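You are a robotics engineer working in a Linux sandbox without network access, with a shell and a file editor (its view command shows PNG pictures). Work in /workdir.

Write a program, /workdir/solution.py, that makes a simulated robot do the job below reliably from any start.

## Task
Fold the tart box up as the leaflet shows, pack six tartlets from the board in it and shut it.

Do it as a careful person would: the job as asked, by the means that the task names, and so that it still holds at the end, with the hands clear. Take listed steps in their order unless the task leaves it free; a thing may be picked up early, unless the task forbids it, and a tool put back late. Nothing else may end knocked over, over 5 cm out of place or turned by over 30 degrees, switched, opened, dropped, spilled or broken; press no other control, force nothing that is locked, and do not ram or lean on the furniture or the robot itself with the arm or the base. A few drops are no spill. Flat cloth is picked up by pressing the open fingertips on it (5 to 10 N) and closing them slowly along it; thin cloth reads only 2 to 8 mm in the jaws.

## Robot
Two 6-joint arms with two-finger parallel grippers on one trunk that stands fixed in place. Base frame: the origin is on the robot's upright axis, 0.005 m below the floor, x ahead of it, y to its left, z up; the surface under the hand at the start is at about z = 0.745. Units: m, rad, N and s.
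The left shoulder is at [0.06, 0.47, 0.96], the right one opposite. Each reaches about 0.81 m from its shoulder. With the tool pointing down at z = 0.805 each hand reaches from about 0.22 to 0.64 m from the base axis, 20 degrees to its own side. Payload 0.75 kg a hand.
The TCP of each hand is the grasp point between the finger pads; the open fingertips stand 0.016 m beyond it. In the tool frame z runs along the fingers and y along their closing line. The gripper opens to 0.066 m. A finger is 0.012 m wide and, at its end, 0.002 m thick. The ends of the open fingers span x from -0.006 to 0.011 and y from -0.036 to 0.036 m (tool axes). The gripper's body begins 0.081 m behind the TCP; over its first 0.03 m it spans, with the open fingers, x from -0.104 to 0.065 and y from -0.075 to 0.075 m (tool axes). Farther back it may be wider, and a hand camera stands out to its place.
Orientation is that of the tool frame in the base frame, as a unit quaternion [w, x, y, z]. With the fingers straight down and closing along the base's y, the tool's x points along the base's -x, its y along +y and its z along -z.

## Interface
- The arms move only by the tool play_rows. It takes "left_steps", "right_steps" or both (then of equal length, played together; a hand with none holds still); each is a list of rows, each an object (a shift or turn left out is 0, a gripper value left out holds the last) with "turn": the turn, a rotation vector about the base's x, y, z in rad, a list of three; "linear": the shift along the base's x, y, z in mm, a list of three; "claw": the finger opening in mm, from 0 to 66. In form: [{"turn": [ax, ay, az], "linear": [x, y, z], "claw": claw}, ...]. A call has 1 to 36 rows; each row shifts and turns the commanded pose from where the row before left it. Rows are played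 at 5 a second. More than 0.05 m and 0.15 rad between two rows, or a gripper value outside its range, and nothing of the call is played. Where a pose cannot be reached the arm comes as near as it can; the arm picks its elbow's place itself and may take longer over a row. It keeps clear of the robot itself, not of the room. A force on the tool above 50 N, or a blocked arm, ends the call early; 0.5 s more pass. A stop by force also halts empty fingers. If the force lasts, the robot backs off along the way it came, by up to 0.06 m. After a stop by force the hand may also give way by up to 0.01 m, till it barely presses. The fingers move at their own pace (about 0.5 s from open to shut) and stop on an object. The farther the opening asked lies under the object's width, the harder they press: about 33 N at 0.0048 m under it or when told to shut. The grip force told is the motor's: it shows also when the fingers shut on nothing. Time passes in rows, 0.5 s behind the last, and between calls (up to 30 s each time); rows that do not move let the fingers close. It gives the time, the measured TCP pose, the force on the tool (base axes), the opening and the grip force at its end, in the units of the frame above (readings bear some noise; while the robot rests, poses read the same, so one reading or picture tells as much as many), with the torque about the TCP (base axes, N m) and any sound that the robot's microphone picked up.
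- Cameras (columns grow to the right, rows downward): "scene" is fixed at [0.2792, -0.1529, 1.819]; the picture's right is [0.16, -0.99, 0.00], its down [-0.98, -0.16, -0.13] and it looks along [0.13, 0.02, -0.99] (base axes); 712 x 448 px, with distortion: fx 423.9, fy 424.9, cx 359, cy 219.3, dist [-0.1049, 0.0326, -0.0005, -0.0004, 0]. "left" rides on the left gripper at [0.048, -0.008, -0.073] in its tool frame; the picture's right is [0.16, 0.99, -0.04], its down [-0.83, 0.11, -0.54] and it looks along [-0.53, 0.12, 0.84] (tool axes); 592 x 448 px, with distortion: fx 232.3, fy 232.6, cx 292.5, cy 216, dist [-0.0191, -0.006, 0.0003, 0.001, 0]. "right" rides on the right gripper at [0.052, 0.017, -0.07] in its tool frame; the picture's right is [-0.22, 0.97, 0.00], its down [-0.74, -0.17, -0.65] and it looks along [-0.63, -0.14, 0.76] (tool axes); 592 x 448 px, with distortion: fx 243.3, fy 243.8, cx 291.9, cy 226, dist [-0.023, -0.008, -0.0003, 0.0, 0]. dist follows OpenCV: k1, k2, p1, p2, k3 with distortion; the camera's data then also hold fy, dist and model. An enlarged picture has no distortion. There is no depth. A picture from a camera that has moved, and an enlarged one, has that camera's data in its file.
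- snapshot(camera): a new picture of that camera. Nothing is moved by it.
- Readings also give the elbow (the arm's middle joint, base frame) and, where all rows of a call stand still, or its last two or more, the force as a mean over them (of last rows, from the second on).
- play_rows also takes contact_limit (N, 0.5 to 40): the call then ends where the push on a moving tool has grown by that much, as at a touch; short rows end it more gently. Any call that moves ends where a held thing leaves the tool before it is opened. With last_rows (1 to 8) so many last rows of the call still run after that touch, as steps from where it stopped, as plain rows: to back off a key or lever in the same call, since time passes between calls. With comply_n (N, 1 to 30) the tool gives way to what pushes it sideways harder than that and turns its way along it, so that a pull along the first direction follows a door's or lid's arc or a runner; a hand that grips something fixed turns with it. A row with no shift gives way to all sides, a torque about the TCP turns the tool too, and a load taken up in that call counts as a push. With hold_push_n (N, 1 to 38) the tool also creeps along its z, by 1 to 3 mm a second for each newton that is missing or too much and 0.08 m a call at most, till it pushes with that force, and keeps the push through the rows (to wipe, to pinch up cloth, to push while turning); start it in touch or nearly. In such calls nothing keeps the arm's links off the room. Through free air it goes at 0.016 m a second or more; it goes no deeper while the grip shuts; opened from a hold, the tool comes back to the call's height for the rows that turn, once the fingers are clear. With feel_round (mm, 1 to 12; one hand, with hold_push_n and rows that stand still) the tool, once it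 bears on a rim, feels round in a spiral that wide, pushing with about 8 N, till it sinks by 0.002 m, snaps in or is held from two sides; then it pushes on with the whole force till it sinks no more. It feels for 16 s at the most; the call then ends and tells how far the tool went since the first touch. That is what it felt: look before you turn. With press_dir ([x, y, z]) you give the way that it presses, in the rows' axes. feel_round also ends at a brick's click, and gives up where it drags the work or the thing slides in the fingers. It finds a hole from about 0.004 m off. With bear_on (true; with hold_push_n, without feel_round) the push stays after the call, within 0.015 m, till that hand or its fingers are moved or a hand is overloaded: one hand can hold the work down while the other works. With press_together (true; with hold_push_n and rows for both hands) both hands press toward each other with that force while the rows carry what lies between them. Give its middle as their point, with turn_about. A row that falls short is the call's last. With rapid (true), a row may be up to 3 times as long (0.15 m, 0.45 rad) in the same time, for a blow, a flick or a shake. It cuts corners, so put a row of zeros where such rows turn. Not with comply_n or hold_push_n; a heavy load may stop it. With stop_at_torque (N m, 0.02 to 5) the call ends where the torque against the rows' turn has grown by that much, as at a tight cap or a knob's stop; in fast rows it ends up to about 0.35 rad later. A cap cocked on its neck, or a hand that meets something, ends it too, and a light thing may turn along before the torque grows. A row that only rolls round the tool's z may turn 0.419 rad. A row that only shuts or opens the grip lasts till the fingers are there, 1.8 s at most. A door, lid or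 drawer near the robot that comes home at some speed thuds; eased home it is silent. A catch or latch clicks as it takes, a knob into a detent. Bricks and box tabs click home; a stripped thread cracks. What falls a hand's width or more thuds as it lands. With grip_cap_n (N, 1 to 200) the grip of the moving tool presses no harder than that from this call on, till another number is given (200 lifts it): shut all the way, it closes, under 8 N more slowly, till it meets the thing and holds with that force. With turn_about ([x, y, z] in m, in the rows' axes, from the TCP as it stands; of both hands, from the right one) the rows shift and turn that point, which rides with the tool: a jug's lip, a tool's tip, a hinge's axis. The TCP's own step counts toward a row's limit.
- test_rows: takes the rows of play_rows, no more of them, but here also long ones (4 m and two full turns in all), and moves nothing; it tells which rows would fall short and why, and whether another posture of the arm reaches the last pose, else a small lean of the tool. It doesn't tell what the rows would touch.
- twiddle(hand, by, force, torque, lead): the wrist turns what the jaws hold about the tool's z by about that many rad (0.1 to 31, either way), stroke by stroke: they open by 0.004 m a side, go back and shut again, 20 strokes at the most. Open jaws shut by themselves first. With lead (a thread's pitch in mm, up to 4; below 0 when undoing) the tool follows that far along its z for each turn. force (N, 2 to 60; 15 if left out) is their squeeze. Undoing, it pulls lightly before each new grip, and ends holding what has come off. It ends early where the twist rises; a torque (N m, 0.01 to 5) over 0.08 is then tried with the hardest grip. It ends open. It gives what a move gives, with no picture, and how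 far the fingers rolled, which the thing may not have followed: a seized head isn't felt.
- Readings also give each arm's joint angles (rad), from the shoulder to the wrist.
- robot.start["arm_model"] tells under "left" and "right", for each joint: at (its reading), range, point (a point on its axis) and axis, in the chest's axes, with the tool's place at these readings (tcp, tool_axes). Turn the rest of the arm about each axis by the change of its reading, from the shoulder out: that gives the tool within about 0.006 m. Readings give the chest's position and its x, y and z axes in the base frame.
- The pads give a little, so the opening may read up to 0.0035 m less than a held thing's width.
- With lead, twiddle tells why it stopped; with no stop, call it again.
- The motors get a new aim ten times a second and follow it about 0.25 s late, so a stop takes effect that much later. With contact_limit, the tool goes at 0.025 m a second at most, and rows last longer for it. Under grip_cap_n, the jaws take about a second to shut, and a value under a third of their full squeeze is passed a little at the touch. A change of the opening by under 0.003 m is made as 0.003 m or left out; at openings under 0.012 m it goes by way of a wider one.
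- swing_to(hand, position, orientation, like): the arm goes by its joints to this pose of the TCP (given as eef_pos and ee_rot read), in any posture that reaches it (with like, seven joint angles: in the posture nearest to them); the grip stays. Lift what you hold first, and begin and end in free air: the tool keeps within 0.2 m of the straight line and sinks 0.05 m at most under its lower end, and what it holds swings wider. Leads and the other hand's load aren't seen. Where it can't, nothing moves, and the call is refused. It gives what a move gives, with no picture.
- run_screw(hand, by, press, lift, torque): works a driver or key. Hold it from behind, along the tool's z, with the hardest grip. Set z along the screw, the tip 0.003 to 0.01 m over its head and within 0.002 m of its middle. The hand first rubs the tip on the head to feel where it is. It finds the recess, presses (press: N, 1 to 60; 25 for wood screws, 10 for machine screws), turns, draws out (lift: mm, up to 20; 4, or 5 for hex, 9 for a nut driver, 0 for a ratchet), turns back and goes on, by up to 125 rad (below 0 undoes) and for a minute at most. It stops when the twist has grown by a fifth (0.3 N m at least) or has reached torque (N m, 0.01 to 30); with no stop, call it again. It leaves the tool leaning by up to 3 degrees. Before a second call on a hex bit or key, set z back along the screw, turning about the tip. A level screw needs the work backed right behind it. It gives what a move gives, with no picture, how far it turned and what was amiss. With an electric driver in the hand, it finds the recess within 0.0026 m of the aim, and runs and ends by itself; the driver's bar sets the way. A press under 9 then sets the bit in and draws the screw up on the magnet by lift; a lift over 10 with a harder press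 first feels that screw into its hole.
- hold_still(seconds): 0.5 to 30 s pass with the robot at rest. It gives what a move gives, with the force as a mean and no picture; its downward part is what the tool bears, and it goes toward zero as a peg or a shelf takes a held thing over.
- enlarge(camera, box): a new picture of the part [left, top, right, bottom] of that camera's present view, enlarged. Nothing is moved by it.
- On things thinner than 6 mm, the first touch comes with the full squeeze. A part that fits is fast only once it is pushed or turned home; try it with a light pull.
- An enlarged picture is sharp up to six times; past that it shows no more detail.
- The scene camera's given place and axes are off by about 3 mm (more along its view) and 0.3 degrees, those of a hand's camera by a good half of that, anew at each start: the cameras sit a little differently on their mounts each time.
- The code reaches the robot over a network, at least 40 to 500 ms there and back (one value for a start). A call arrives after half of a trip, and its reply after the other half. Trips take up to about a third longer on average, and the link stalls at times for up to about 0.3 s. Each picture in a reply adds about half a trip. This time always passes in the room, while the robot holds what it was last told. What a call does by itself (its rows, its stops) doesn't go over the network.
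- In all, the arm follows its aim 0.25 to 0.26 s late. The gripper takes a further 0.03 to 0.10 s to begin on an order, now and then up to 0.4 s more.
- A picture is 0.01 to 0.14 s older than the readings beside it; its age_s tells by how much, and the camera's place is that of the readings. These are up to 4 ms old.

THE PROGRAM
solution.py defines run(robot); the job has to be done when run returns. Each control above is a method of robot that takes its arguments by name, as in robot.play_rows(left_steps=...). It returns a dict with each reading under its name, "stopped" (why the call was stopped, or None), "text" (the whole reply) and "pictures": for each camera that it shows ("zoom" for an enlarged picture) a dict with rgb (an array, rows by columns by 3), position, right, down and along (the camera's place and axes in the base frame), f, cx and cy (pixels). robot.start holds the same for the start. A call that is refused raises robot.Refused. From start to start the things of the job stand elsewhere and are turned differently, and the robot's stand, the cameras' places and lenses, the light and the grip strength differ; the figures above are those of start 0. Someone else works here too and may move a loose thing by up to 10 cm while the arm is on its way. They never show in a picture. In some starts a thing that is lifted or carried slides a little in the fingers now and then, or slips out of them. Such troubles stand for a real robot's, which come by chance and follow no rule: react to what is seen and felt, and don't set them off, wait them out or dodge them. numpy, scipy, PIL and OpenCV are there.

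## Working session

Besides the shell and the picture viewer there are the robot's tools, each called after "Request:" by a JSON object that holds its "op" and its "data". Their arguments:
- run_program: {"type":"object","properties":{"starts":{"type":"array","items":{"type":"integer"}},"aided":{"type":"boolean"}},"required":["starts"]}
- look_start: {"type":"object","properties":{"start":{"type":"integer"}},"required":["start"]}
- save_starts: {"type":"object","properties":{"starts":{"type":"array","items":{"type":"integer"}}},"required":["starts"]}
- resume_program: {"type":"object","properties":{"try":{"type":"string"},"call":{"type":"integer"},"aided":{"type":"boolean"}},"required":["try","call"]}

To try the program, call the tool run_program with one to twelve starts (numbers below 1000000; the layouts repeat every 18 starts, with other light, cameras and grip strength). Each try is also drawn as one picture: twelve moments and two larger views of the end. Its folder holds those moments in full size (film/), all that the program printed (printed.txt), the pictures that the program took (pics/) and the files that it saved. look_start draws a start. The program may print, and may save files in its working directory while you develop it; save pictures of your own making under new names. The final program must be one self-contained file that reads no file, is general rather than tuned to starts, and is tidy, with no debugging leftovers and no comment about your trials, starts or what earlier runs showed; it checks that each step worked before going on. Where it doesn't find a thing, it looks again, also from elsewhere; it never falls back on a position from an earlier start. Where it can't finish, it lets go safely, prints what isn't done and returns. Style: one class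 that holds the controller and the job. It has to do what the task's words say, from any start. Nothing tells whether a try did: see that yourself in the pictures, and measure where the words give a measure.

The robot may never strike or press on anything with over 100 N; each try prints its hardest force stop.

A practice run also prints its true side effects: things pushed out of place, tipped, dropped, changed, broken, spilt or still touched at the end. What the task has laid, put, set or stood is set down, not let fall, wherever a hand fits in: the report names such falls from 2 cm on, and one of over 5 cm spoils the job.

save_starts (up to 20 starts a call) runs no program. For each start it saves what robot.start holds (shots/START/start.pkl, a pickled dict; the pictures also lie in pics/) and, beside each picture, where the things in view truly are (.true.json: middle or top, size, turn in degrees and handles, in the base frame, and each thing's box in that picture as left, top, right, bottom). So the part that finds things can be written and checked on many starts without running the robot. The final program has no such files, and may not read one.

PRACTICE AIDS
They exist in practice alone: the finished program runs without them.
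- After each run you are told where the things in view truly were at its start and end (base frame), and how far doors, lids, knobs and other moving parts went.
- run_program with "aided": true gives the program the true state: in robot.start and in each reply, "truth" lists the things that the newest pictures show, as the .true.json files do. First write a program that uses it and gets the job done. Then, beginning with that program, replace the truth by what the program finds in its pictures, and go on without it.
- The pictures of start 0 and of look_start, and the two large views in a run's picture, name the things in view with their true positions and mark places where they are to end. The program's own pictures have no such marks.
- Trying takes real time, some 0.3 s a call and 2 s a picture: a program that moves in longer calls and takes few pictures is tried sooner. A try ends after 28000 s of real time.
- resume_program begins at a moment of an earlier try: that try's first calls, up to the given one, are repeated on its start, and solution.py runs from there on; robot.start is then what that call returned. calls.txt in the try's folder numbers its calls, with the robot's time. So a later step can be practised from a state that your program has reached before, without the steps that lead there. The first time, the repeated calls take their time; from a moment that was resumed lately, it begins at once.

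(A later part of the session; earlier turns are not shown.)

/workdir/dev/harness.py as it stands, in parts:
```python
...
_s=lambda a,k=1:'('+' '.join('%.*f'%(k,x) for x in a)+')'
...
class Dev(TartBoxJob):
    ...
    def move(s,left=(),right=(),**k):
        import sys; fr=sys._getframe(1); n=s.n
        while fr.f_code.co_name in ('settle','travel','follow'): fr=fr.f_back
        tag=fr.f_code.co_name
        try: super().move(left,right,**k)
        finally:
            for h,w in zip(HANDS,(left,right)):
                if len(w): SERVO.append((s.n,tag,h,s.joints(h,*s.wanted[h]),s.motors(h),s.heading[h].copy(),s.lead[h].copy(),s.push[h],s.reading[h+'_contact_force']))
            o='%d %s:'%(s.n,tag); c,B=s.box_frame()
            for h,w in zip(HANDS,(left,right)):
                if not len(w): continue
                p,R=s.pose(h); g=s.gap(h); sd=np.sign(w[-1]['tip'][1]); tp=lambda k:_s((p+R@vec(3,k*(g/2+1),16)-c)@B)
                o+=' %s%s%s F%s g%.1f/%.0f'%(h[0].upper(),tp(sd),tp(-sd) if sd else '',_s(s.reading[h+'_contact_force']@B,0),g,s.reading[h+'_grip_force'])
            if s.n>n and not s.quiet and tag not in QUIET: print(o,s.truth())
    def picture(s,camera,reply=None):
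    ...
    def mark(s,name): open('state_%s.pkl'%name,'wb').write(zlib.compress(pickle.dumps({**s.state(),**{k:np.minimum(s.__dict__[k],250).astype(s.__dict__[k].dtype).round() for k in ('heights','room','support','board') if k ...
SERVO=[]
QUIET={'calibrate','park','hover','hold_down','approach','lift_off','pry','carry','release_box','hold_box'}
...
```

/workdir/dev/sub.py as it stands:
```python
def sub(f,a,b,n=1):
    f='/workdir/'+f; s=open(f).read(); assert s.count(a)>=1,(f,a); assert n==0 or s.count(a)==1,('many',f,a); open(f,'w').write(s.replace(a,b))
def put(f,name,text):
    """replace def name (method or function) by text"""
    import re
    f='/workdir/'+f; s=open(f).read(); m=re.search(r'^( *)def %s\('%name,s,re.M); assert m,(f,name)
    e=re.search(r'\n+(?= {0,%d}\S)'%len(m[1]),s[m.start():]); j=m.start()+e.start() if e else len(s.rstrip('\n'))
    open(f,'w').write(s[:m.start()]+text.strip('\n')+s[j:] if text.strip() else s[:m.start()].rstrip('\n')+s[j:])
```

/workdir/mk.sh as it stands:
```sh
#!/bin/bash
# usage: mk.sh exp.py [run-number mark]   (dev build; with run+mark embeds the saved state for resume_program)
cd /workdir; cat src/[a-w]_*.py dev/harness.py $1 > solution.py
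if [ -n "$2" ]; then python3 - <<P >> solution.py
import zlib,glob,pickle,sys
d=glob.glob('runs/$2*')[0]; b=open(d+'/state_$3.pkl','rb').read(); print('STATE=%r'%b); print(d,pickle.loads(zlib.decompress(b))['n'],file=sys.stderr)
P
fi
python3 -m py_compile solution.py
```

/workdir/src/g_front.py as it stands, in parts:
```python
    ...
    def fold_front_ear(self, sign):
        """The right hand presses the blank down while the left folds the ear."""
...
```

Request:
{"op": "run_program", "data": {"starts": [0,1,4,12,13,16], "aided": true}}

```text
start 0: the program ran to its end; ended at 377 s after 114 calls; force stops 0; side effects: tart box left side is still touched; picture: runs/068_start0/film.png
truly, at the start (base frame, m): tart box middle [0.489, 0.026, 0.746], turned 1.0 degrees; tartlet middle [0.425, -0.313, 0.768], turned 105.0 degrees; tart box inside top [0.489, 0.028, 0.748], turned 1.0 degrees; tartlet middle [0.349, -0.245, 0.768], turned 62.0 degrees; tartlet middle [0.51, -0.229, 0.768], turned 155.0 degrees; tartlet middle [0.356, -0.321, 0.768], turned 125.0 degrees; tartlet middle [0.518, -0.314, 0.768], turned 135.0 degrees; tartlet middle [0.426, -0.248, 0.768], turned 60.0 degrees; tart box left side middle [0.369, 0.024, 0.746], turned to 0.0 degrees (shut 90.0, open 0.0); tart box left front ear middle [0.372, -0.089, 0.746], turned to -0.0 degrees (shut 90.0, open 0.0); board middle [0.438, -0.294, 0.751], turned 87.0 degrees; tart box left back ear middle [0.366, 0.133, 0.746], turned to 0.0 degrees (shut 90.0, open 0.0); tart box front wall middle [0.491, -0.084, 0.746], turned to -0.0 degrees (shut 90.0, open 0.0); tart box wall top middle [0.492, -0.111, 0.746], turned to -0.0 degrees (shut 90.0, open 0.0); tart box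 back wall middle [0.486, 0.137, 0.746], turned to -0.0 degrees (shut 90.0, open 0.0); tart box inner wall middle [0.493, -0.137, 0.746], turned to 0.0 degrees (shut 90.0, open 0.0)
truly, at the end (base frame, m): tart box middle [0.551, 0.257, 0.763], turned -75.0 degrees; tartlet middle [0.425, -0.313, 0.768], turned 105.0 degrees; tart box inside top [0.552, 0.257, 0.765], turned -75.0 degrees; tartlet middle [0.349, -0.245, 0.768], turned 62.0 degrees; tartlet middle [0.51, -0.229, 0.768], turned 155.0 degrees; tartlet middle [0.356, -0.321, 0.768], turned 125.0 degrees; tartlet middle [0.518, -0.314, 0.768], turned 135.0 degrees; tartlet middle [0.426, -0.248, 0.768], turned 60.0 degrees; tart box left side middle [0.527, 0.346, 0.801], turned to 90.0 degrees (shut 90.0, open 0.0); tart box left back ear middle [0.633, 0.374, 0.802], turned to -0.7 degrees (shut 90.0, open 0.0); tart box back wall middle [0.657, 0.285, 0.765], turned to -0.2 degrees (shut 90.0, open 0.0); tart box left front ear middle [0.448, 0.296, 0.795], turned to 78.7 degrees (shut 90.0, open 0.0); tart box left lid wing middle [0.734, 0.418, 0.783], turned to 1.4 degrees (shut 90.0, open 0.0); tart box front wall middle [0.444, 0.229, 0.762], turned to 0.7 degrees (shut 90.0, open 0.0); tart box lid middle [0.759, 0.311, 0.766], turned to -0.1 degrees (shut 90.0, open 0.0); tart box right side middle [0.577, 0.155, 0.771], turned to 73.6 degrees (shut 90.0, open 0.0)
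truly, parts that move: tart box left side turns from 90 (shut) to 0 (open) degrees: 0 at the start, 0 to 131.8 on the way, 90 at the end; tart box left front ear turns from 90 (shut) to 0 (open) degrees: -0 at the start, -1.1 to 137.8 on the way, 78.7 at the end; tart box left back ear turns from 90 (shut) to 0 (open) degrees: 0 at the start, -1.1 to 0 on the way, -0.7 at the end; tart box front wall turns from 90 (shut) to 0 (open) degrees: -0 at the start, -9.3 to 0.7 on the way, 0.7 at the end; tart box wall top turns from 90 (shut) to 0 (open) degrees: -0 at the start, -0.1 to 1.5 on the way, -0.1 at the end; tart box back wall turns from 90 (shut) to 0 (open) degrees: -0 at the start, -0.2 to 0.5 on the way, -0.2 at the end; tart box inner wall turns from 90 (shut) to 0 (open) degrees: 0 at the start, -0.2 to 3.1 on the way, -0.2 at the end; tart box left lid wing turns from 90 (shut) to 0 (open) degrees: 0 at the start, 0 to 1.5 on the way, 1.4 at the end

start 1: the program ran to its end; ended at 322 s after 120 calls; force stops 0; side effects: tart box left side is still touched; picture: runs/068_start1/film.png
truly, at the start (base frame, m): tart box middle [0.391, 0.235, 0.742], turned 10.0 degrees; tartlet middle [0.488, -0.198, 0.763], turned -54.0 degrees; tart box inside top [0.391, 0.237, 0.743], turned 10.0 degrees; tartlet middle [0.394, -0.262, 0.763], turned 91.0 degrees; tartlet middle [0.463, -0.292, 0.763], turned -55.0 degrees; tartlet middle [0.383, -0.202, 0.763], turned 24.0 degrees; tartlet middle [0.312, -0.253, 0.763], turned -78.0 degrees; tartlet middle [0.317, -0.185, 0.763], turned 72.0 degrees; tart box inner wall middle [0.419, 0.074, 0.742], turned to 0.0 degrees (shut 90.0, open 0.0); tart box wall top middle [0.415, 0.1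, 0.742], turned to -0.0 degrees (shut 90.0, open 0.0); tart box left front ear middle [0.292, 0.104, 0.742], turned to -0.0 degrees (shut 90.0, open 0.0); tart box front wall middle [0.41, 0.126, 0.742], turned to -0.0 degrees (shut 90.0, open 0.0); tart box left side middle [0.273, 0.215, 0.742], turned to 0.0 degrees (shut 90.0, open 0.0); tart box right front ear middle [0.529, 0.145, 0.742], turned to -0.0 degrees (shut 90.0, open 0.0); board middle [0.388, -0.228, 0.746], turned 83.0 degrees; tart box right side middle [0.51, 0.256, 0.742], turned to 0.0 degrees (shut 90.0, open 0.0)
truly, at the end (base frame, m): tart box middle [0.576, 0.221, 0.759], turned -99.0 degrees; tartlet middle [0.488, -0.198, 0.763], turned -54.0 degrees; tart box inside top [0.578, 0.221, 0.761], turned -99.0 degrees; tartlet middle [0.394, -0.262, 0.763], turned 91.0 degrees; tartlet middle [0.463, -0.292, 0.763], turned -55.0 degrees; tartlet middle [0.383, -0.202, 0.763], turned 24.0 degrees; tartlet middle [0.312, -0.253, 0.763], turned -78.0 degrees; tartlet middle [0.317, -0.185, 0.763], turned 72.0 degrees; tart box left side middle [0.591, 0.312, 0.797], turned to 89.8 degrees (shut 90.0, open 0.0); tart box left back ear middle [0.7, 0.295, 0.797], turned to -1.0 degrees (shut 90.0, open 0.0); tart box back wall middle [0.685, 0.203, 0.76], turned to 1.0 degrees (shut 90.0, open 0.0); tart box left front ear middle [0.499, 0.298, 0.793], turned to 79.4 degrees (shut 90.0, open 0.0); tart box left lid wing middle [0.81, 0.293, 0.778], turned to 1.4 degrees (shut 90.0, open 0.0); tart box front wall middle [0.468, 0.239, 0.76], turned to 0.6 degrees (shut 90.0, open 0.0); tart box lid middle [0.789, 0.186, 0.761], turned to 0.0 degrees (shut 90.0, open 0.0); tart box right side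 middle [0.559, 0.117, 0.767], turned to 74.3 degrees (shut 90.0, open 0.0)
truly, parts that move: tart box inner wall turns from 90 (shut) to 0 (open) degrees: 0 at the start, -0.2 to 2.5 on the way, -0.2 at the end; tart box wall top turns from 90 (shut) to 0 (open) degrees: -0 at the start, -0 to 1.1 on the way, 0 at the end; tart box left front ear turns from 90 (shut) to 0 (open) degrees: -0 at the start, -1.1 to 137.9 on the way, 79.4 at the end; tart box front wall turns from 90 (shut) to 0 (open) degrees: -0 at the start, -8.5 to 0.7 on the way, 0.6 at the end; tart box left side turns from 90 (shut) to 0 (open) degrees: 0 at the start, 0 to 112.8 on the way, 89.8 at the end; tart box right front ear turns from 90 (shut) to 0 (open) degrees: -0 at the start, -1.1 to 94.1 on the way, 16.5 at the end; tart box right side turns from 90 (shut) to 0 (open) degrees: 0 at the start, 0 to 119.3 on the way, 74.3 at the end; tart box lid flap turns from 90 (shut) to 0 (open) degrees: 0 at the start, 0 to 0 on the way, 0 at the end

start 4: the program ran to its end; ended at 477 s after 157 calls; force stops 1, the hardest at 50 N; side effects: tart box front is still touched; tart box roll is still touched; tart box inner is still touched; picture: runs/068_start4/film.png
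truly, at the start (base frame, m): tart box middle [0.302, 0.248, 0.744], turned 10.0 degrees; tartlet middle [0.395, -0.201, 0.765], turned 38.0 degrees; tart box inside top [0.302, 0.25, 0.745], turned 10.0 degrees; tartlet middle [0.413, -0.115, 0.765], turned 165.0 degrees; tartlet middle [0.329, -0.15, 0.765], turned 87.0 degrees; tartlet middle [0.358, 0.02, 0.765], turned -49.0 degrees; tartlet middle [0.442, -0.004, 0.765], turned 171.0 degrees; tartlet middle [0.354, -0.091, 0.765], turned 77.0 degrees; board middle [0.384, -0.094, 0.748], turned -12.0 degrees; tart box right side middle [0.42, 0.27, 0.744], turned to 0.0 degrees (shut 90.0, open 0.0); tart box front wall middle [0.322, 0.14, 0.744], turned to -0.0 degrees (shut 90.0, open 0.0); tart box right front ear middle [0.44, 0.159, 0.744], turned to -0.0 degrees (shut 90.0, open 0.0); tart box wall top middle [0.327, 0.113, 0.744], turned to -0.0 degrees (shut 90.0, open 0.0); tart box inner wall middle [0.331, 0.087, 0.744], turned to 0.0 degrees (shut 90.0, open 0.0); tart box back wall middle [0.282, 0.357, 0.744], turned to -0.0 degrees (shut 90.0, open 0.0); tart box right back ear middle [0.4, 0.378, 0.744], turned to 0.0 degrees (shut 90.0, open 0.0)
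truly, at the end (base frame, m): tart box middle [0.394, 0.218, 0.744], turned 2.0 degrees; tartlet middle [0.395, -0.201, 0.765], turned 38.0 degrees; tart box inside top [0.394, 0.22, 0.745], turned 2.0 degrees; tartlet middle [0.413, -0.115, 0.765], turned 165.0 degrees; tartlet middle [0.329, -0.15, 0.765], turned 87.0 degrees; tartlet middle [0.36, 0.021, 0.765], turned -51.0 degrees; tartlet middle [0.442, -0.004, 0.765], turned 171.0 degrees; tartlet middle [0.354, -0.091, 0.765], turned 77.0 degrees; tart box right front ear middle [0.464, 0.146, 0.767], turned to 107.5 degrees (shut 90.0, open 0.0); tart box inner wall middle [0.396, 0.155, 0.788], turned to 15.5 degrees (shut 90.0, open 0.0); tart box wall top middle [0.397, 0.129, 0.791], turned to 90.0 degrees (shut 90.0, open 0.0); tart box left front ear middle [0.329, 0.133, 0.768], turned to 89.1 degrees (shut 90.0, open 0.0); tart box front wall middle [0.397, 0.128, 0.767], turned to 81.8 degrees (shut 90.0, open 0.0); tart box right side middle [0.49, 0.221, 0.768], turned to 91.7 degrees (shut 90.0, open 0.0); tart box left side middle [0.297, 0.215, 0.768], turned to 89.3 degrees (shut 90.0, open 0.0); tart box left back ear middle [0.294, 0.325, 0.767], turned to -1.1 degrees (shut 90.0, open 0.0)
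truly, parts that move: tart box right side turns from 90 (shut) to 0 (open) degrees: 0 at the start, 0 to 114 on the way, 91.7 at the end; tart box front wall turns from 90 (shut) to 0 (open) degrees: -0 at the start, -5.9 to 91.3 on the way, 81.8 at the end; tart box right front ear turns from 90 (shut) to 0 (open) degrees: -0 at the start, -1.1 to 115.2 on the way, 107.5 at the end; tart box wall top turns from 90 (shut) to 0 (open) degrees: -0 at the start, -1.2 to 94.6 on the way, 90 at the end; tart box inner wall turns from 90 (shut) to 0 (open) degrees: 0 at the start, -0.6 to 16.6 on the way, 15.5 at the end; tart box back wall turns from 90 (shut) to 0 (open) degrees: -0 at the start, -2.1 to 0.1 on the way, 0 at the end; tart box right back ear turns from 90 (shut) to 0 (open) degrees: 0 at the start, -1.1 to 0 on the way, -1.1 at the end; tart box lid flap turns from 90 (shut) to 0 (open) degrees: 0 at the start, 0 to 0 on the way, 0 at the end

start 12: the program ran to its end; ended at 377 s after 134 calls; force stops 1, the hardest at 50 N; side effects: tart box front is still touched; tart box inner is still touched; picture: runs/068_start12/film.png
truly, at the start (base frame, m): tart box middle [0.401, 0.203, 0.748], turned 17.0 degrees; tartlet middle [0.444, -0.282, 0.769], turned -179.0 degrees; tart box inside top [0.4, 0.205, 0.75], turned 17.0 degrees; tartlet middle [0.501, -0.198, 0.769], turned -59.0 degrees; tartlet middle [0.411, -0.204, 0.769], turned -67.0 degrees; tartlet middle [0.58, -0.148, 0.769], turned 57.0 degrees; tartlet middle [0.498, -0.091, 0.769], turned -15.0 degrees; tartlet middle [0.424, -0.144, 0.769], turned 8.0 degrees; tart box left front ear middle [0.319, 0.06, 0.748], turned to -0.0 degrees (shut 90.0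, open 0.0); board middle [0.479, -0.18, 0.753], turned -45.0 degrees; tart box left side middle [0.286, 0.168, 0.748], turned to 0.0 degrees (shut 90.0, open 0.0); tart box front wall middle [0.433, 0.098, 0.748], turned to -0.0 degrees (shut 90.0, open 0.0); tart box wall top middle [0.441, 0.072, 0.748], turned to -0.0 degrees (shut 90.0, open 0.0); tart box inner wall middle [0.449, 0.047, 0.748], turned to 0.0 degrees (shut 90.0, open 0.0); tart box left back ear middle [0.254, 0.272, 0.748], turned to 0.0 degrees (shut 90.0, open 0.0); tart box right front ear middle [0.549, 0.131, 0.748], turned to -0.0 degrees (shut 90.0, open 0.0)
truly, at the end (base frame, m): tart box middle [0.401, 0.212, 0.75], turned 9.0 degrees; tartlet middle [0.444, -0.282, 0.769], turned -179.0 degrees; tart box inside top [0.4, 0.214, 0.752], turned 9.0 degrees; tartlet middle [0.501, -0.198, 0.769], turned -59.0 degrees; tartlet middle [0.411, -0.204, 0.769], turned -67.0 degrees; tartlet middle [0.58, -0.148, 0.769], turned 57.0 degrees; tartlet middle [0.498, -0.091, 0.769], turned -15.0 degrees; tartlet middle [0.424, -0.144, 0.769], turned 8.0 degrees; tart box right front ear middle [0.482, 0.155, 0.772], turned to 117.8 degrees (shut 90.0, open 0.0); tart box left front ear middle [0.348, 0.12, 0.775], turned to 92.3 degrees (shut 90.0, open 0.0); tart box inner wall middle [0.411, 0.156, 0.795], turned to 7.8 degrees (shut 90.0, open 0.0); tart box wall top middle [0.415, 0.13, 0.797], turned to 87.5 degrees (shut 90.0, open 0.0); tart box front wall middle [0.415, 0.127, 0.774], turned to 90.1 degrees (shut 90.0, open 0.0); tart box right side middle [0.496, 0.228, 0.772], turned to 91.2 degrees (shut 90.0, open 0.0); tart box left side middle [0.305, 0.196, 0.776], turned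 to 89.0 degrees (shut 90.0, open 0.0); tart box right back ear middle [0.478, 0.336, 0.772], turned to -1.1 degrees (shut 90.0, open 0.0)
truly, parts that move: tart box left front ear turns from 90 (shut) to 0 (open) degrees: -0 at the start, -1.1 to 138.4 on the way, 92.3 at the end; tart box left side turns from 90 (shut) to 0 (open) degrees: 0 at the start, 0 to 112.2 on the way, 89 at the end; tart box front wall turns from 90 (shut) to 0 (open) degrees: -0 at the start, -4 to 91.3 on the way, 90.1 at the end; tart box wall top turns from 90 (shut) to 0 (open) degrees: -0 at the start, -1 to 92.4 on the way, 87.5 at the end; tart box inner wall turns from 90 (shut) to 0 (open) degrees: 0 at the start, -0.6 to 11.3 on the way, 7.8 at the end; tart box left back ear turns from 90 (shut) to 0 (open) degrees: 0 at the start, -1.6 to 0.6 on the way, -1.6 at the end; tart box right front ear turns from 90 (shut) to 0 (open) degrees: -0 at the start, -1 to 137.4 on the way, 117.8 at the end; tart box lid flap turns from 90 (shut) to 0 (open) degrees: 0 at the start, 0 to 0 on the way, 0 at the end

start 13: the program ran to its end; ended at 383 s after 132 calls; force stops 1, the hardest at 50 N; side effects: tart box front is still touched; tart box inner is still touched; picture: runs/068_start13/film.png
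truly, at the start (base frame, m): tart box middle [0.41, 0.185, 0.734], turned 2.0 degrees; tartlet middle [0.46, -0.077, 0.755], turned -155.0 degrees; tart box inside top [0.41, 0.186, 0.736], turned 2.0 degrees; tartlet middle [0.536, -0.173, 0.755], turned 121.0 degrees; tartlet middle [0.547, -0.06, 0.755], turned 45.0 degrees; tartlet middle [0.446, -0.147, 0.755], turned -62.0 degrees; tartlet middle [0.377, -0.162, 0.755], turned -76.0 degrees; tartlet middle [0.396, -0.04, 0.755], turned -115.0 degrees; tart box left side middle [0.29, 0.18, 0.734], turned to 0.0 degrees (shut 90.0, open 0.0); tart box front wall middle [0.414, 0.075, 0.734], turned to -0.0 degrees (shut 90.0, open 0.0); tart box back wall middle [0.406, 0.295, 0.734], turned to -0.0 degrees (shut 90.0, open 0.0); tart box left back ear middle [0.286, 0.29, 0.734], turned to 0.0 degrees (shut 90.0, open 0.0); tart box wall top middle [0.415, 0.048, 0.734], turned to -0.0 degrees (shut 90.0, open 0.0); tart box left front ear middle [0.294, 0.068, 0.734], turned to -0.0 degrees (shut 90.0, open 0.0); tart box right side middle [0.53, 0.189, 0.734], turned to 0.0 degrees (shut 90.0, open 0.0); tart box inner wall middle [0.416, 0.021, 0.734], turned to 0.0 degrees (shut 90.0, open 0.0)
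truly, at the end (base frame, m): tart box middle [0.391, 0.207, 0.736], turned 7.0 degrees; tartlet middle [0.46, -0.077, 0.755], turned -155.0 degrees; tart box inside top [0.391, 0.208, 0.737], turned 7.0 degrees; tartlet middle [0.536, -0.173, 0.755], turned 121.0 degrees; tartlet middle [0.547, -0.06, 0.755], turned 45.0 degrees; tartlet middle [0.446, -0.147, 0.755], turned -62.0 degrees; tartlet middle [0.377, -0.162, 0.755], turned -76.0 degrees; tartlet middle [0.396, -0.04, 0.755], turned -115.0 degrees; tart box right front ear middle [0.469, 0.144, 0.757], turned to 112.9 degrees (shut 90.0, open 0.0); tart box left front ear middle [0.335, 0.115, 0.761], turned to 89.9 degrees (shut 90.0, open 0.0); tart box inner wall middle [0.4, 0.145, 0.781], turned to 13.0 degrees (shut 90.0, open 0.0); tart box wall top middle [0.403, 0.119, 0.783], turned to 89.9 degrees (shut 90.0, open 0.0); tart box front wall middle [0.403, 0.118, 0.759], turned to 83.3 degrees (shut 90.0, open 0.0); tart box left side middle [0.296, 0.194, 0.761], turned to 89.1 degrees (shut 90.0, open 0.0); tart box right side middle [0.487, 0.219, 0.758], turned to 91.7 degrees (shut 90.0, open 0.0); tart box left back ear middle [0.281, 0.303, 0.761], turned to -1.1 degrees (shut 90.0, open 0.0)
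truly, parts that move: tart box left side turns from 90 (shut) to 0 (open) degrees: 0 at the start, 0 to 112.3 on the way, 89.1 at the end; tart box front wall turns from 90 (shut) to 0 (open) degrees: -0 at the start, -7.2 to 91.3 on the way, 83.3 at the end; tart box back wall turns from 90 (shut) to 0 (open) degrees: -0 at the start, -0.7 to 0.2 on the way, 0 at the end; tart box left back ear turns from 90 (shut) to 0 (open) degrees: 0 at the start, -1.1 to 0.5 on the way, -1.1 at the end; tart box wall top turns from 90 (shut) to 0 (open) degrees: -0 at the start, -0.6 to 96.2 on the way, 89.9 at the end; tart box left front ear turns from 90 (shut) to 0 (open) degrees: -0 at the start, -1.1 to 138.2 on the way, 89.9 at the end; tart box right side turns from 90 (shut) to 0 (open) degrees: 0 at the start, 0 to 113.6 on the way, 91.7 at the end; tart box inner wall turns from 90 (shut) to 0 (open) degrees: 0 at the start, -0.2 to 13.3 on the way, 13 at the end

start 16: the program ran to its end; ended at 410 s after 143 calls; force stops 1, the hardest at 50 N; side effects: tart box front is still touched; tart box inner is still touched; picture: runs/068_start16/film.png
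truly, at the start (base frame, m): tart box middle [0.372, 0.431, 0.75], turned -5.0 degrees; tartlet middle [0.435, -0.114, 0.771], turned -11.0 degrees; tart box inside top [0.372, 0.433, 0.752], turned -5.0 degrees; tartlet middle [0.513, -0.052, 0.771], turned 74.0 degrees; tartlet middle [0.328, -0.144, 0.771], turned -139.0 degrees; tartlet middle [0.299, -0.076, 0.771], turned 89.0 degrees; tartlet middle [0.463, 0.014, 0.771], turned -50.0 degrees; tartlet middle [0.399, -0.009, 0.771], turned -6.0 degrees; board middle [0.41, -0.069, 0.755], turned -65.0 degrees; tart box inner wall middle [0.358, 0.268, 0.75], turned to 0.0 degrees (shut 90.0, open 0.0); tart box wall top middle [0.36, 0.294, 0.75], turned to -0.0 degrees (shut 90.0, open 0.0); tart box front wall middle [0.362, 0.321, 0.75], turned to -0.0 degrees (shut 90.0, open 0.0); tart box left front ear middle [0.243, 0.329, 0.75], turned to -0.0 degrees (shut 90.0, open 0.0); tart box right front ear middle [0.482, 0.309, 0.75], turned to -0.0 degrees (shut 90.0, open 0.0); tart box left side middle [0.252, 0.441, 0.75], turned to 0.0 degrees (shut 90.0, open 0.0); tart box right side middle [0.491, 0.421, 0.75], turned to 0.0 degrees (shut 90.0, open 0.0)
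truly, at the end (base frame, m): tart box middle [0.41, 0.242, 0.753], turned 6.0 degrees; tartlet middle [0.435, -0.115, 0.771], turned -11.0 degrees; tart box inside top [0.41, 0.244, 0.755], turned 6.0 degrees; tartlet middle [0.513, -0.053, 0.771], turned 74.0 degrees; tartlet middle [0.327, -0.144, 0.771], turned -139.0 degrees; tartlet middle [0.299, -0.076, 0.771], turned 89.0 degrees; tartlet middle [0.463, 0.014, 0.771], turned -50.0 degrees; tartlet middle [0.399, -0.01, 0.771], turned -6.0 degrees; tart box right front ear middle [0.486, 0.176, 0.774], turned to 109.2 degrees (shut 90.0, open 0.0); tart box left front ear middle [0.352, 0.153, 0.779], turned to 89.8 degrees (shut 90.0, open 0.0); tart box inner wall middle [0.417, 0.181, 0.798], turned to 14.2 degrees (shut 90.0, open 0.0); tart box wall top middle [0.42, 0.155, 0.8], turned to 89.7 degrees (shut 90.0, open 0.0); tart box front wall middle [0.419, 0.154, 0.777], turned to 83.9 degrees (shut 90.0, open 0.0); tart box right side middle [0.506, 0.252, 0.774], turned to 91.8 degrees (shut 90.0, open 0.0); tart box left side middle [0.314, 0.233, 0.78], turned to 89.1 degrees (shut 90.0, open 0.0); tart box left back ear middle [0.303, 0.342, 0.78], turned to -1.1 degrees (shut 90.0, open 0.0)
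truly, parts that move: tart box inner wall turns from 90 (shut) to 0 (open) degrees: 0 at the start, -0.3 to 14.4 on the way, 14.2 at the end; tart box wall top turns from 90 (shut) to 0 (open) degrees: -0 at the start, -0.7 to 96.2 on the way, 89.7 at the end; tart box front wall turns from 90 (shut) to 0 (open) degrees: -0 at the start, -8.5 to 91.1 on the way, 83.9 at the end; tart box left front ear turns from 90 (shut) to 0 (open) degrees: -0 at the start, -1.1 to 138.6 on the way, 89.8 at the end; tart box right front ear turns from 90 (shut) to 0 (open) degrees: -0 at the start, -1 to 114.5 on the way, 109.2 at the end; tart box left side turns from 90 (shut) to 0 (open) degrees: 0 at the start, 0 to 109.8 on the way, 89.1 at the end; tart box right side turns from 90 (shut) to 0 (open) degrees: 0 at the start, 0 to 115.5 on the way, 91.8 at the end; tart box left lid wing turns from 90 (shut) to 0 (open) degrees: 0 at the start, 0 to 1.1 on the way, 1.1 at the end
```

```bash
cd /workdir && cut -c1-190 runs/068_start12/out.txt; echo; tail -n 14 runs/068_start1/out.txt | cut -c1-220
```

```text
blank [401.6 197.3  17.4] 750.3 317 9
left [-0.9 -0.1  0.1  3.6  2.5  0.   7.8 -8.7  2.4 -0.8  0.   1.8  0.   0.1  0. ] 1302 40
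right [ -1.6  -0.6   0.1   5.3   1.5  -0.2   6.6 -12.4  -0.2   0.3  -1.6  -0.8  -0.1  -0.3   0. ] 1157 94
38 look (0 -0 0)  316/9 
== mark cal 38 t=86
41 look (-0 -0 -0) rs~2 381/10 
50 look (-6 1 -0) rs~16 379/10 rs=17
64 look (-4 1 0) rs~65 344/11 rs=62
goal ('side', 'front') [404. 236.   0.] [102.4]
68 look (3 -3 -1)  343/1 
71 crease: L(103.3 -8.9 78.7) F(0 -0 -4) g23.7/0 box=(3 -4 0) rfe=-1 rbe=-1 rs=74
73 look (3 -3 -0) rs~77 342/1 box=0 lbe=1
76 look (-0 -0 -0) ls~2 426/36 
91 look (2 -1 -1) ls~57 424/20 ls=53
94 crease: L(-101.7 -0.9 82.5) F(1 1 -4) g23.7/0 box=(-2 -3 -1) lfe=-1 ls=74 lbe=-2 rs=73
96 look (-4 -3 -1) ls~79 310/23 box=0
== mark sides 96 t=258
99 fold_front_ear: R(69.9 -169.2 4.6) F(-9 -13 23) g0.0/25 
104 fold_front_ear: L(-67.3 -77.3 80.6) F(2 -1 -4) g24.3/0 lfe=80
106 look (1 -1 0) lfe~79 288/40 
108 fold_front_ear: R(-69.7 -171.8 5.1) F(-4 -11 27) g0.0/26 
111 fold_front_ear: L(56.1 -77.0 83.5) F(4 -3 -4) g24.6/0 box=(0 2 -0) fw=-1 rfe=79
113 look (0 1 0) rfe~88 261/63 box=0 llw=1
== mark ears 113 t=330
116 roll_front_wall: L(-89.1 43.8 60.7) F(-4 2 0) g1.9/32 box=(2 -2 -0)tilt8 ls=90 fw=0
118 roll_front_wall: R(-62.0 -178.9 10.2)(-62.7 -153.9 27.3) F(-4 -9 3) g28.2/2 box=(4 4 1)tilt7 ls=92 fw=-3 wt=-1 bw=-1
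119 roll_front_wall: L(-96.2 48.2 28.7) F(2 0 26) g1.9/33 box=(1 5 1) ls=90 fw=8 wt=4 iw=3 bw=0
120 roll_front_wall: R(-64.2 -138.3 65.1)(-65.8 -117.2 86.6) F(0 -3 -3) g28.2/1 lfe=85 ls=88 fw=44 wt=9 iw=8
121 roll_front_wall: R(-65.3 -87.4 84.0)(-68.6 -72.4 109.5) F(-2 -8 5) g27.8/0 lfe=89 ls=89 fw=83 wt=7 iw=6 rfe=87
122 roll_front_wall: R(-68.8 -78.5 78.3)(-72.0 -63.1 104.0) F(-3 -10 4) g28.2/0 lfe=90 fw=91 iw=5 rfe=92
123 roll_front_wall: R(-66.4 -71.2 73.0)(-69.4 -56.4 98.0) F(-4 -12 9) g27.2/0 lfe=107 wt=19 iw=11 rfe=97
124 roll_front_wall: R(-66.5 -65.0 66.1)(-69.7 -51.0 90.8) F(-1 -6 12) g26.6/0 lfe=106 wt=42 rfe=105
125 roll_front_wall: R(-67.0 -63.5 56.3)(-70.1 -49.7 80.4) F(1 0 14) g25.9/0 lfe=90 fw=90 wt=72 iw=10 rfe=116
126 roll_front_wall: R(-67.0 -63.6 54.7)(-70.0 -50.1 78.3) F(1 -1 18) g25.3/0 box=(0 5 1) fw=89 wt=79 rfe=118
127 roll_front_wall: L(-93.9 45.3 77.6) F(0 -1 -3) g23.7/0 box=(0 4 1) wt=85 iw=8 rfe=119
128 look (0 4 0)  215/30 box=0
== mark S1 128 t=365
130 lock_front_wall: L(52.5 -42.4 48.3)(52.3 -99.8 48.2) F(-4 1 16) g55.4/0 fw=88 wt=91 iw=6 rfe=120 rs=91
131 lock_front_wall: L(52.6 -42.4 47.8)(52.5 -100.1 47.7) F(-6 3 22) g55.7/1 wt=92 iw=5 rs=92
132 lock_front_wall: L(52.6 -42.9 47.3)(52.6 -97.4 47.1) F(-5 3 29) g52.5/2 
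133 lock_front_wall: L(52.9 -43.1 47.1)(52.9 -92.1 46.8) F(-10 7 38) g47.0/5 lfe=89 rfe=119
  !! ['stopped in row 7 (right hand): the force on the tool passed its limit at 50 N (the readings are from after the stop); the commanded pose is now the measured one']
TROUBLE stopped in row 7 (right hand): the force on the tool passed its limit at 50 N (the readings are from after the stop); the commanded pose is now the measured one ['run', 'exp', 'fold_
== mark end 134 t=377

94 look (-3 -1 -2)  276/52 
97 crease: L(102.3 -9.2 78.4) F(0 0 -4) g23.8/0 box=(-2 3 -1) rfe=-1 rs=74 rbe=-1
99 look (-2 3 -1) rs~78 312/17 box=0
== mark sides 99 t=239
102 fold_front_ear: R(71.1 -170.1 3.6) F(-7 -10 21) g0.0/23 
105 fold_front_ear: L(-61.7 -81.4 81.3) F(0 0 -4) g23.8/0 lfe=80 fw=-1
107 look (-2 -4 -1) lfe~77 298/40 
110 fold_front_ear: R(-68.4 -169.7 3.9) F(-1 -2 21) g0.0/23 fw=0
113 fold_front_ear: L(54.4 -78.0 82.4) F(7 -5 -3) g23.9/0 box=(182 3 -96) lfe=79 fw=1 rfe=16 rs=75 rbe=1
115 look (0 0 0) rfe~16 0/337 
== mark ears 115 t=311
120 roll_front_wall: L(-90.9 45.5 61.1) F(-2 -12 2) g1.9/30 box=(7 -6 0)tilt8 ls=90 rs=74 llw=1 bw=1
TROUBLE the right arm can't reach there ['run', 'exp', 'fold_front', 'roll_front_wall', 'follow', 'approach', 'settle', 'move', 'move', 'path']
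== mark end 120 t=322
```

```bash
cd /workdir && sed -n 108,116p runs/068_start1/calls.txt | cut -c1-250; ls runs/068_start1/film; tail -n 9 runs/068_start0/out.txt | cut -c1-200; grep -h "fold_front_ear" runs/068_start{4,13,16}/out.txt | cut -c1-150
```

```text
108 281.5 s play_rows
109 282.3 s play_rows
110 283.7 s play_rows
111 290.0 s play_rows
112 298.0 s play_rows
113 305.2 s play_rows
114 311.0 s play_rows
115 311.1 s enlarge
116 316.6 s play_rows
00_0s.png
01_15s.png
02_37s.png
03_57s.png
04_79s.png
05_101s.png
06_134s.png
07_159s.png
08_194s.png
09_234s.png
10_282s.png
11_322s.png
102 fold_front_ear: L(-64.8 -78.8 80.5) F(3 -3 -2) g23.6/0 ls=75 lfe=80
104 look (-3 -4 0) lfe~82 198/103 
106 fold_front_ear: R(-73.0 -168.5 3.5) F(-1 -2 20) g0.0/24 
109 fold_front_ear: L(56.8 -76.6 80.5) F(1 -1 -3) g23.9/0 box=(145 34 -73) lfe=79 rfe=39
111 look (0 0 0) rfe~39 0/328 
== mark ears 111 t=367
114 roll_front_wall: L(-91.9 47.0 58.7) F(-5 -7 1) g1.8/33 box=(-1 5 1)tilt9 ls=90 fw=1 llw=1
TROUBLE the right arm can't reach there ['run', 'exp', 'fold_front', 'roll_front_wall', 'follow', 'approach', 'settle', 'move', 'move', 'path']
== mark end 114 t=377
112 fold_front_ear: R(68.6 -168.4 3.4) F(0 1 21) g0.0/24 
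117 fold_front_ear: L(-58.7 -86.8 83.0) F(-1 0 -4) g23.8/0 lfe=80
121 fold_front_ear: R(-70.8 -170.5 4.8) F(-3 -5 25) g0.0/26 
126 fold_front_ear: L(58.0 -75.1 87.3) F(3 -2 -2) g24.1/0 box=(21 2 -6) fw=-1 rfe=55 lfe=79
97 fold_front_ear: R(72.0 -170.3 3.8) F(-3 -5 19) g0.0/26 
100 fold_front_ear: L(-61.8 -82.5 81.4) F(-1 1 -4) g23.6/0 lfe=80
104 fold_front_ear: R(-72.5 -169.0 3.7) F(-3 -7 21) g0.0/23 
107 fold_front_ear: L(53.6 -76.8 78.6) F(6 -6 -2) g23.6/0 fw=-1 rs=73 rfe=80
98 fold_front_ear: R(37.3 -167.8 4.2) F(-8 -8 20) g0.0/24 
103 fold_front_ear: L(-68.2 -75.7 80.2) F(3 -5 -3) g23.8/0 lfe=80
108 fold_front_ear: R(-68.6 -168.6 4.3) F(-2 -2 21) g0.0/24 
114 fold_front_ear: L(59.2 -76.7 87.4) F(1 -1 -4) g24.5/0 box=(22 7 -8) rfe=54
```

View /workdir/runs/068_start1/film.png

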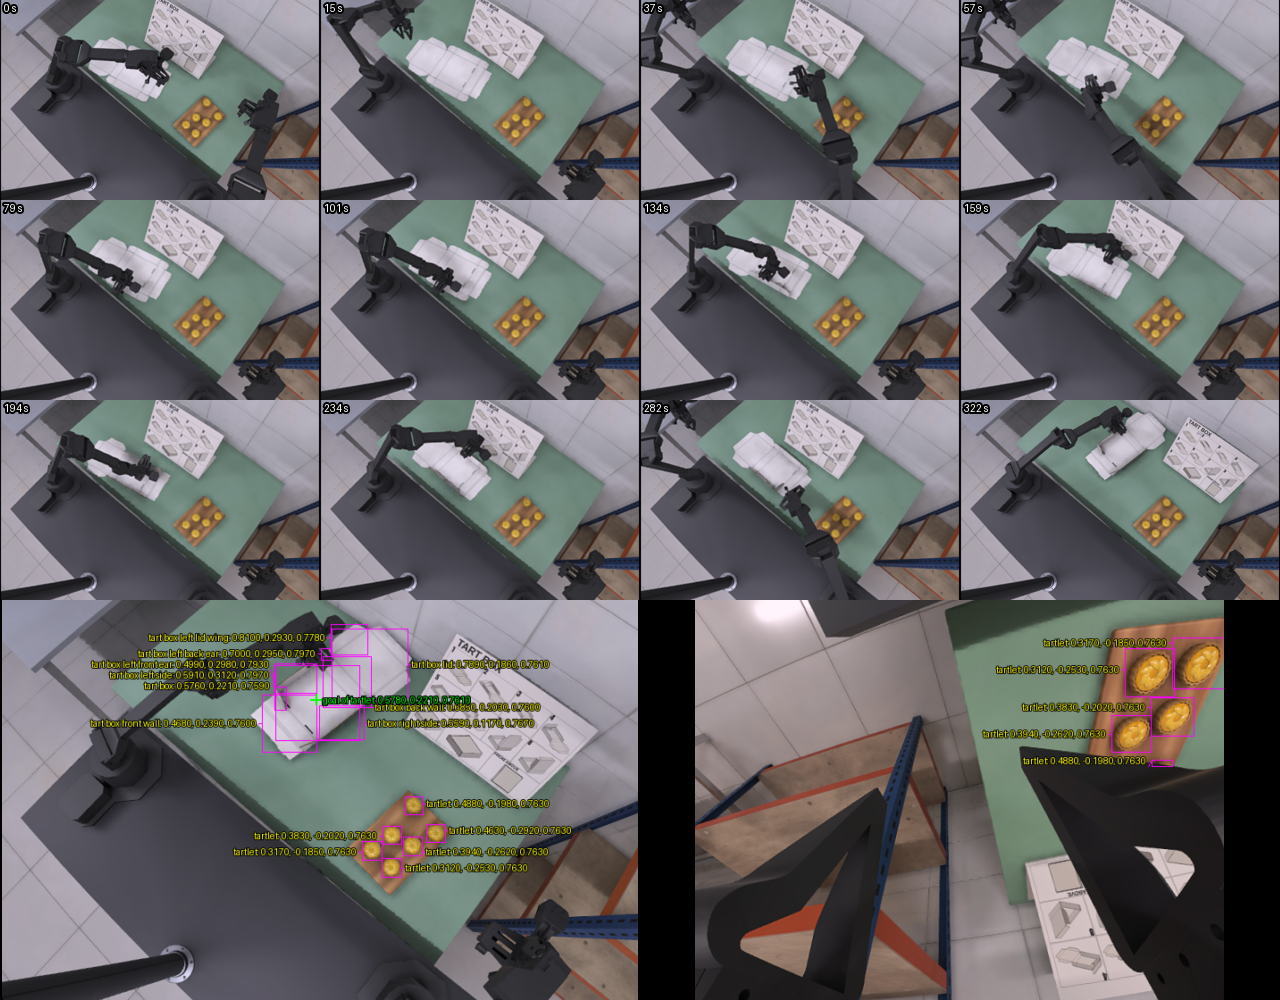

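```bash
cd /workdir && python3 - <<'E'
exec(open('dev/sub.py').read())
sub('dev/harness.py','''        tag=fr.f_code.co_name
        try: super().move(left,right,**k)''','''        tag=fr.f_code.co_name; K=SPLIT.get(tag)
        if K and (not len(left) or not len(right)):
            for i in range(0,max(len(left),len(right)),K): s.move1(tag,left[i:i+K],right[i:i+K],**k)
        else: s.move1(tag,left,right,**k)
    def move1(s,tag,left,right,**k):
        n=s.n
        try: super().move(left,right,**k)''')
sub('dev/harness.py','SERVO=[]','SERVO=[]; SPLIT={}')
sub('dev/harness.py',"s.reading[h+'_grip_force'])\n","s.reading[h+'_grip_force'])+(' z%s y%s'%(_s(R[:,2]@B,2),_s(R[:,1]@B,2)) if tag in SPLIT else '')\n")
E
cat > dev/x2.py <<'E'
def exp(g):
    g.fold_front_ear(-1); g.mark('e1')
    SPLIT['fold_front_ear']=2
    g.fold_front_ear(1)
E
./mk.sh dev/x2.py 068_start1/ sides
```

```text
Traceback (most recent call last):
  File "<stdin>", line 2, in <module>
FileNotFoundError: [Errno 2] No such file or directory: 'runs/068_start1/film/state_sides.pkl'
```

Request:
{"op": "resume_program", "data": {"try": "068_start1", "call": 99, "aided": true}}

```text
start 1: the program ran to its end; ended at 246 s after 2 calls; force stops 0; side effects: none; picture: runs/069_start1/film.png
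truly, at the start (base frame, m): tart box middle [0.391, 0.235, 0.742], turned 10.0 degrees; tartlet middle [0.488, -0.198, 0.763], turned -54.0 degrees; tart box inside top [0.391, 0.237, 0.743], turned 10.0 degrees; tartlet middle [0.394, -0.262, 0.763], turned 91.0 degrees; tartlet middle [0.463, -0.292, 0.763], turned -55.0 degrees; tartlet middle [0.383, -0.202, 0.763], turned 24.0 degrees; tartlet middle [0.312, -0.253, 0.763], turned -78.0 degrees; tartlet middle [0.317, -0.185, 0.763], turned 72.0 degrees; tart box inner wall middle [0.419, 0.074, 0.742], turned to 0.0 degrees (shut 90.0, open 0.0); tart box wall top middle [0.415, 0.1, 0.742], turned to -0.0 degrees (shut 90.0, open 0.0); tart box left front ear middle [0.292, 0.104, 0.742], turned to -0.0 degrees (shut 90.0, open 0.0); tart box front wall middle [0.41, 0.126, 0.742], turned to -0.0 degrees (shut 90.0, open 0.0); tart box left side middle [0.273, 0.215, 0.742], turned to 0.0 degrees (shut 90.0, open 0.0); tart box right front ear middle [0.529, 0.145, 0.742], turned to -0.0 degrees (shut 90.0, open 0.0); board middle [0.388, -0.228, 0.746], turned 83.0 degrees; tart box right side middle [0.51, 0.256, 0.742], turned to 0.0 degrees (shut 90.0, open 0.0)
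truly, at the end (base frame, m): tart box middle [0.403, 0.238, 0.742], turned -3.0 degrees; tartlet middle [0.488, -0.198, 0.763], turned -54.0 degrees; tart box inside top [0.403, 0.239, 0.743], turned -3.0 degrees; tartlet middle [0.394, -0.262, 0.763], turned 91.0 degrees; tartlet middle [0.463, -0.292, 0.763], turned -55.0 degrees; tartlet middle [0.383, -0.202, 0.763], turned 24.0 degrees; tartlet middle [0.312, -0.253, 0.763], turned -78.0 degrees; tartlet middle [0.317, -0.185, 0.763], turned 72.0 degrees; board middle [0.388, -0.228, 0.746], turned 83.0 degrees; tart box lid flap middle [0.417, 0.553, 0.742], turned to 0.0 degrees (shut 90.0, open 0.0); tart box left lid wing middle [0.303, 0.461, 0.742], turned to 0.0 degrees (shut 90.0, open 0.0); tart box left front ear middle [0.294, 0.13, 0.764], turned to -1.0 degrees (shut 90.0, open 0.0); tart box lid middle [0.413, 0.453, 0.742], turned to 0.0 degrees (shut 90.0, open 0.0); tart box inner wall middle [0.396, 0.074, 0.742], turned to -0.0 degrees (shut 90.0, open 0.0); tart box left back ear middle [0.304, 0.352, 0.764], turned to -1.1 degrees (shut 90.0, open 0.0); tart box wall top middle [0.397, 0.101, 0.742], turned to -0.0 degrees (shut 90.0, open 0.0)
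truly, parts that move: tart box inner wall turns from 90 (shut) to 0 (open) degrees: 0 at the start, 0 to 0 on the way, -0 at the end; tart box wall top turns from 90 (shut) to 0 (open) degrees: -0 at the start, -0 to -0 on the way, -0 at the end; tart box left front ear turns from 90 (shut) to 0 (open) degrees: -0 at the start, -1.1 to -0 on the way, -1 at the end; tart box front wall turns from 90 (shut) to 0 (open) degrees: -0 at the start, -0 to 0.1 on the way, 0 at the end; tart box left side turns from 90 (shut) to 0 (open) degrees: 0 at the start, 0 to 112.8 on the way, 73.8 at the end; tart box right front ear turns from 90 (shut) to 0 (open) degrees: -0 at the start, -1.1 to 0.3 on the way, -1.1 at the end; tart box right side turns from 90 (shut) to 0 (open) degrees: 0 at the start, 0 to 119.3 on the way, 74.5 at the end; tart box lid flap turns from 90 (shut) to 0 (open) degrees: 0 at the start, 0 to 0 on the way, 0 at the end
```

```bash
cd /workdir && cut -c1-190 runs/069*/out.txt
```

```text
  !! ["right hand out of reach, approached as far as the arm can: row 27 (row 27: the arm would meet the robot's body; short by 0.015 m and 0.105 rad)"]
TROUBLE an arm fell short ['run', 'exp', 'fold_front_ear', 'follow', 'approach', 'settle', 'move', 'move1', 'move']
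== mark end 2 t=246
```

```bash
cd /workdir && sed -i "s#d=glob.glob('runs/\$2\*')\[0\]#d=sorted(glob.glob('runs/\$2*'))[0]#" mk.sh && ./mk.sh dev/x2.py 068_start1 sides
```

```text
runs/068_start1 99
```

Request:
{"op": "resume_program", "data": {"try": "068_start1", "call": 99, "aided": true}}

```text
start 1: the program ran to its end; ended at 274 s after 8 calls; force stops 0; side effects: none; picture: runs/070_start1/film.png
truly, at the start (base frame, m): tart box middle [0.391, 0.235, 0.742], turned 10.0 degrees; tartlet middle [0.488, -0.198, 0.763], turned -54.0 degrees; tart box inside top [0.391, 0.237, 0.743], turned 10.0 degrees; tartlet middle [0.394, -0.262, 0.763], turned 91.0 degrees; tartlet middle [0.463, -0.292, 0.763], turned -55.0 degrees; tartlet middle [0.383, -0.202, 0.763], turned 24.0 degrees; tartlet middle [0.312, -0.253, 0.763], turned -78.0 degrees; tartlet middle [0.317, -0.185, 0.763], turned 72.0 degrees; tart box inner wall middle [0.419, 0.074, 0.742], turned to 0.0 degrees (shut 90.0, open 0.0); tart box wall top middle [0.415, 0.1, 0.742], turned to -0.0 degrees (shut 90.0, open 0.0); tart box left front ear middle [0.292, 0.104, 0.742], turned to -0.0 degrees (shut 90.0, open 0.0); tart box front wall middle [0.41, 0.126, 0.742], turned to -0.0 degrees (shut 90.0, open 0.0); tart box left side middle [0.273, 0.215, 0.742], turned to 0.0 degrees (shut 90.0, open 0.0); tart box right front ear middle [0.529, 0.145, 0.742], turned to -0.0 degrees (shut 90.0, open 0.0); board middle [0.388, -0.228, 0.746], turned 83.0 degrees; tart box right side middle [0.51, 0.256, 0.742], turned to 0.0 degrees (shut 90.0, open 0.0)
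truly, at the end (base frame, m): tart box middle [0.4, 0.233, 0.742], turned -3.0 degrees; tartlet middle [0.488, -0.198, 0.763], turned -54.0 degrees; tart box inside top [0.4, 0.235, 0.743], turned -3.0 degrees; tartlet middle [0.394, -0.262, 0.763], turned 91.0 degrees; tartlet middle [0.463, -0.292, 0.763], turned -55.0 degrees; tartlet middle [0.383, -0.202, 0.763], turned 24.0 degrees; tartlet middle [0.312, -0.253, 0.763], turned -78.0 degrees; tartlet middle [0.317, -0.185, 0.763], turned 72.0 degrees; tart box lid flap middle [0.414, 0.549, 0.742], turned to 0.0 degrees (shut 90.0, open 0.0); tart box left lid wing middle [0.299, 0.456, 0.742], turned to 0.0 degrees (shut 90.0, open 0.0); tart box lid middle [0.409, 0.448, 0.742], turned to 0.0 degrees (shut 90.0, open 0.0); tart box left back ear middle [0.301, 0.347, 0.764], turned to -1.1 degrees (shut 90.0, open 0.0); board middle [0.388, -0.228, 0.746], turned 83.0 degrees; tart box right lid wing middle [0.519, 0.446, 0.742], turned to 0.1 degrees (shut 90.0, open 0.0); tart box back wall middle [0.405, 0.343, 0.742], turned to 0.0 degrees (shut 90.0, open 0.0)
truly, parts that move: tart box inner wall turns from 90 (shut) to 0 (open) degrees: 0 at the start, 0 to 0.4 on the way, 0.4 at the end; tart box wall top turns from 90 (shut) to 0 (open) degrees: -0 at the start, -0.1 to -0 on the way, -0 at the end; tart box left front ear turns from 90 (shut) to 0 (open) degrees: -0 at the start, -1 to 138.2 on the way, 79.9 at the end; tart box front wall turns from 90 (shut) to 0 (open) degrees: -0 at the start, -0.4 to -0 on the way, -0.4 at the end; tart box left side turns from 90 (shut) to 0 (open) degrees: 0 at the start, 0 to 84.1 on the way, 73.5 at the end; tart box right front ear turns from 90 (shut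) to 0 (open) degrees: -0 at the start, -1.1 to -0 on the way, -1.1 at the end; tart box right side turns from 90 (shut) to 0 (open) degrees: 0 at the start, 0 to 74.5 on the way, 74.4 at the end; tart box lid flap turns from 90 (shut) to 0 (open) degrees: 0 at the start, 0 to 0 on the way, 0 at the end
```

```bash
cd /workdir && cut -c1-190 runs/070*/out.txt
```

```text
102 fold_front_ear: R(71.9 -169.7 3.8) F(-1 -1 18) g0.0/24 
105 fold_front_ear: L(-62.2 -81.5 81.1) F(0 -0 -4) g23.8/0 lfe=80
ution.py", line 600, in close_up
    return self.picture("scene", self.call("enlarge", camera="scene", box=box.astype(int).ravel().tolist()))
                                 ~~~~~~~~~^^^^^^^^^^^^^^^^^^^^^^^^^^^^^^^^^^^^^^^^^^^^^^^^^^^^^^^^^^^^^^^^^
  File "solution.py", line 1136, in call
    s.n+=1; r=super().call(c,**k); s.take(r)
              ~~~~~~~~~~~~^^^^^^^
  File "solution.py", line 374, in call
    reply = getattr(self.robot, control)(**arguments)
           ~~~~~~~~~~~~^^
Refused: 449 is not a number from 0 to 448

== mark end 107 t=274
```

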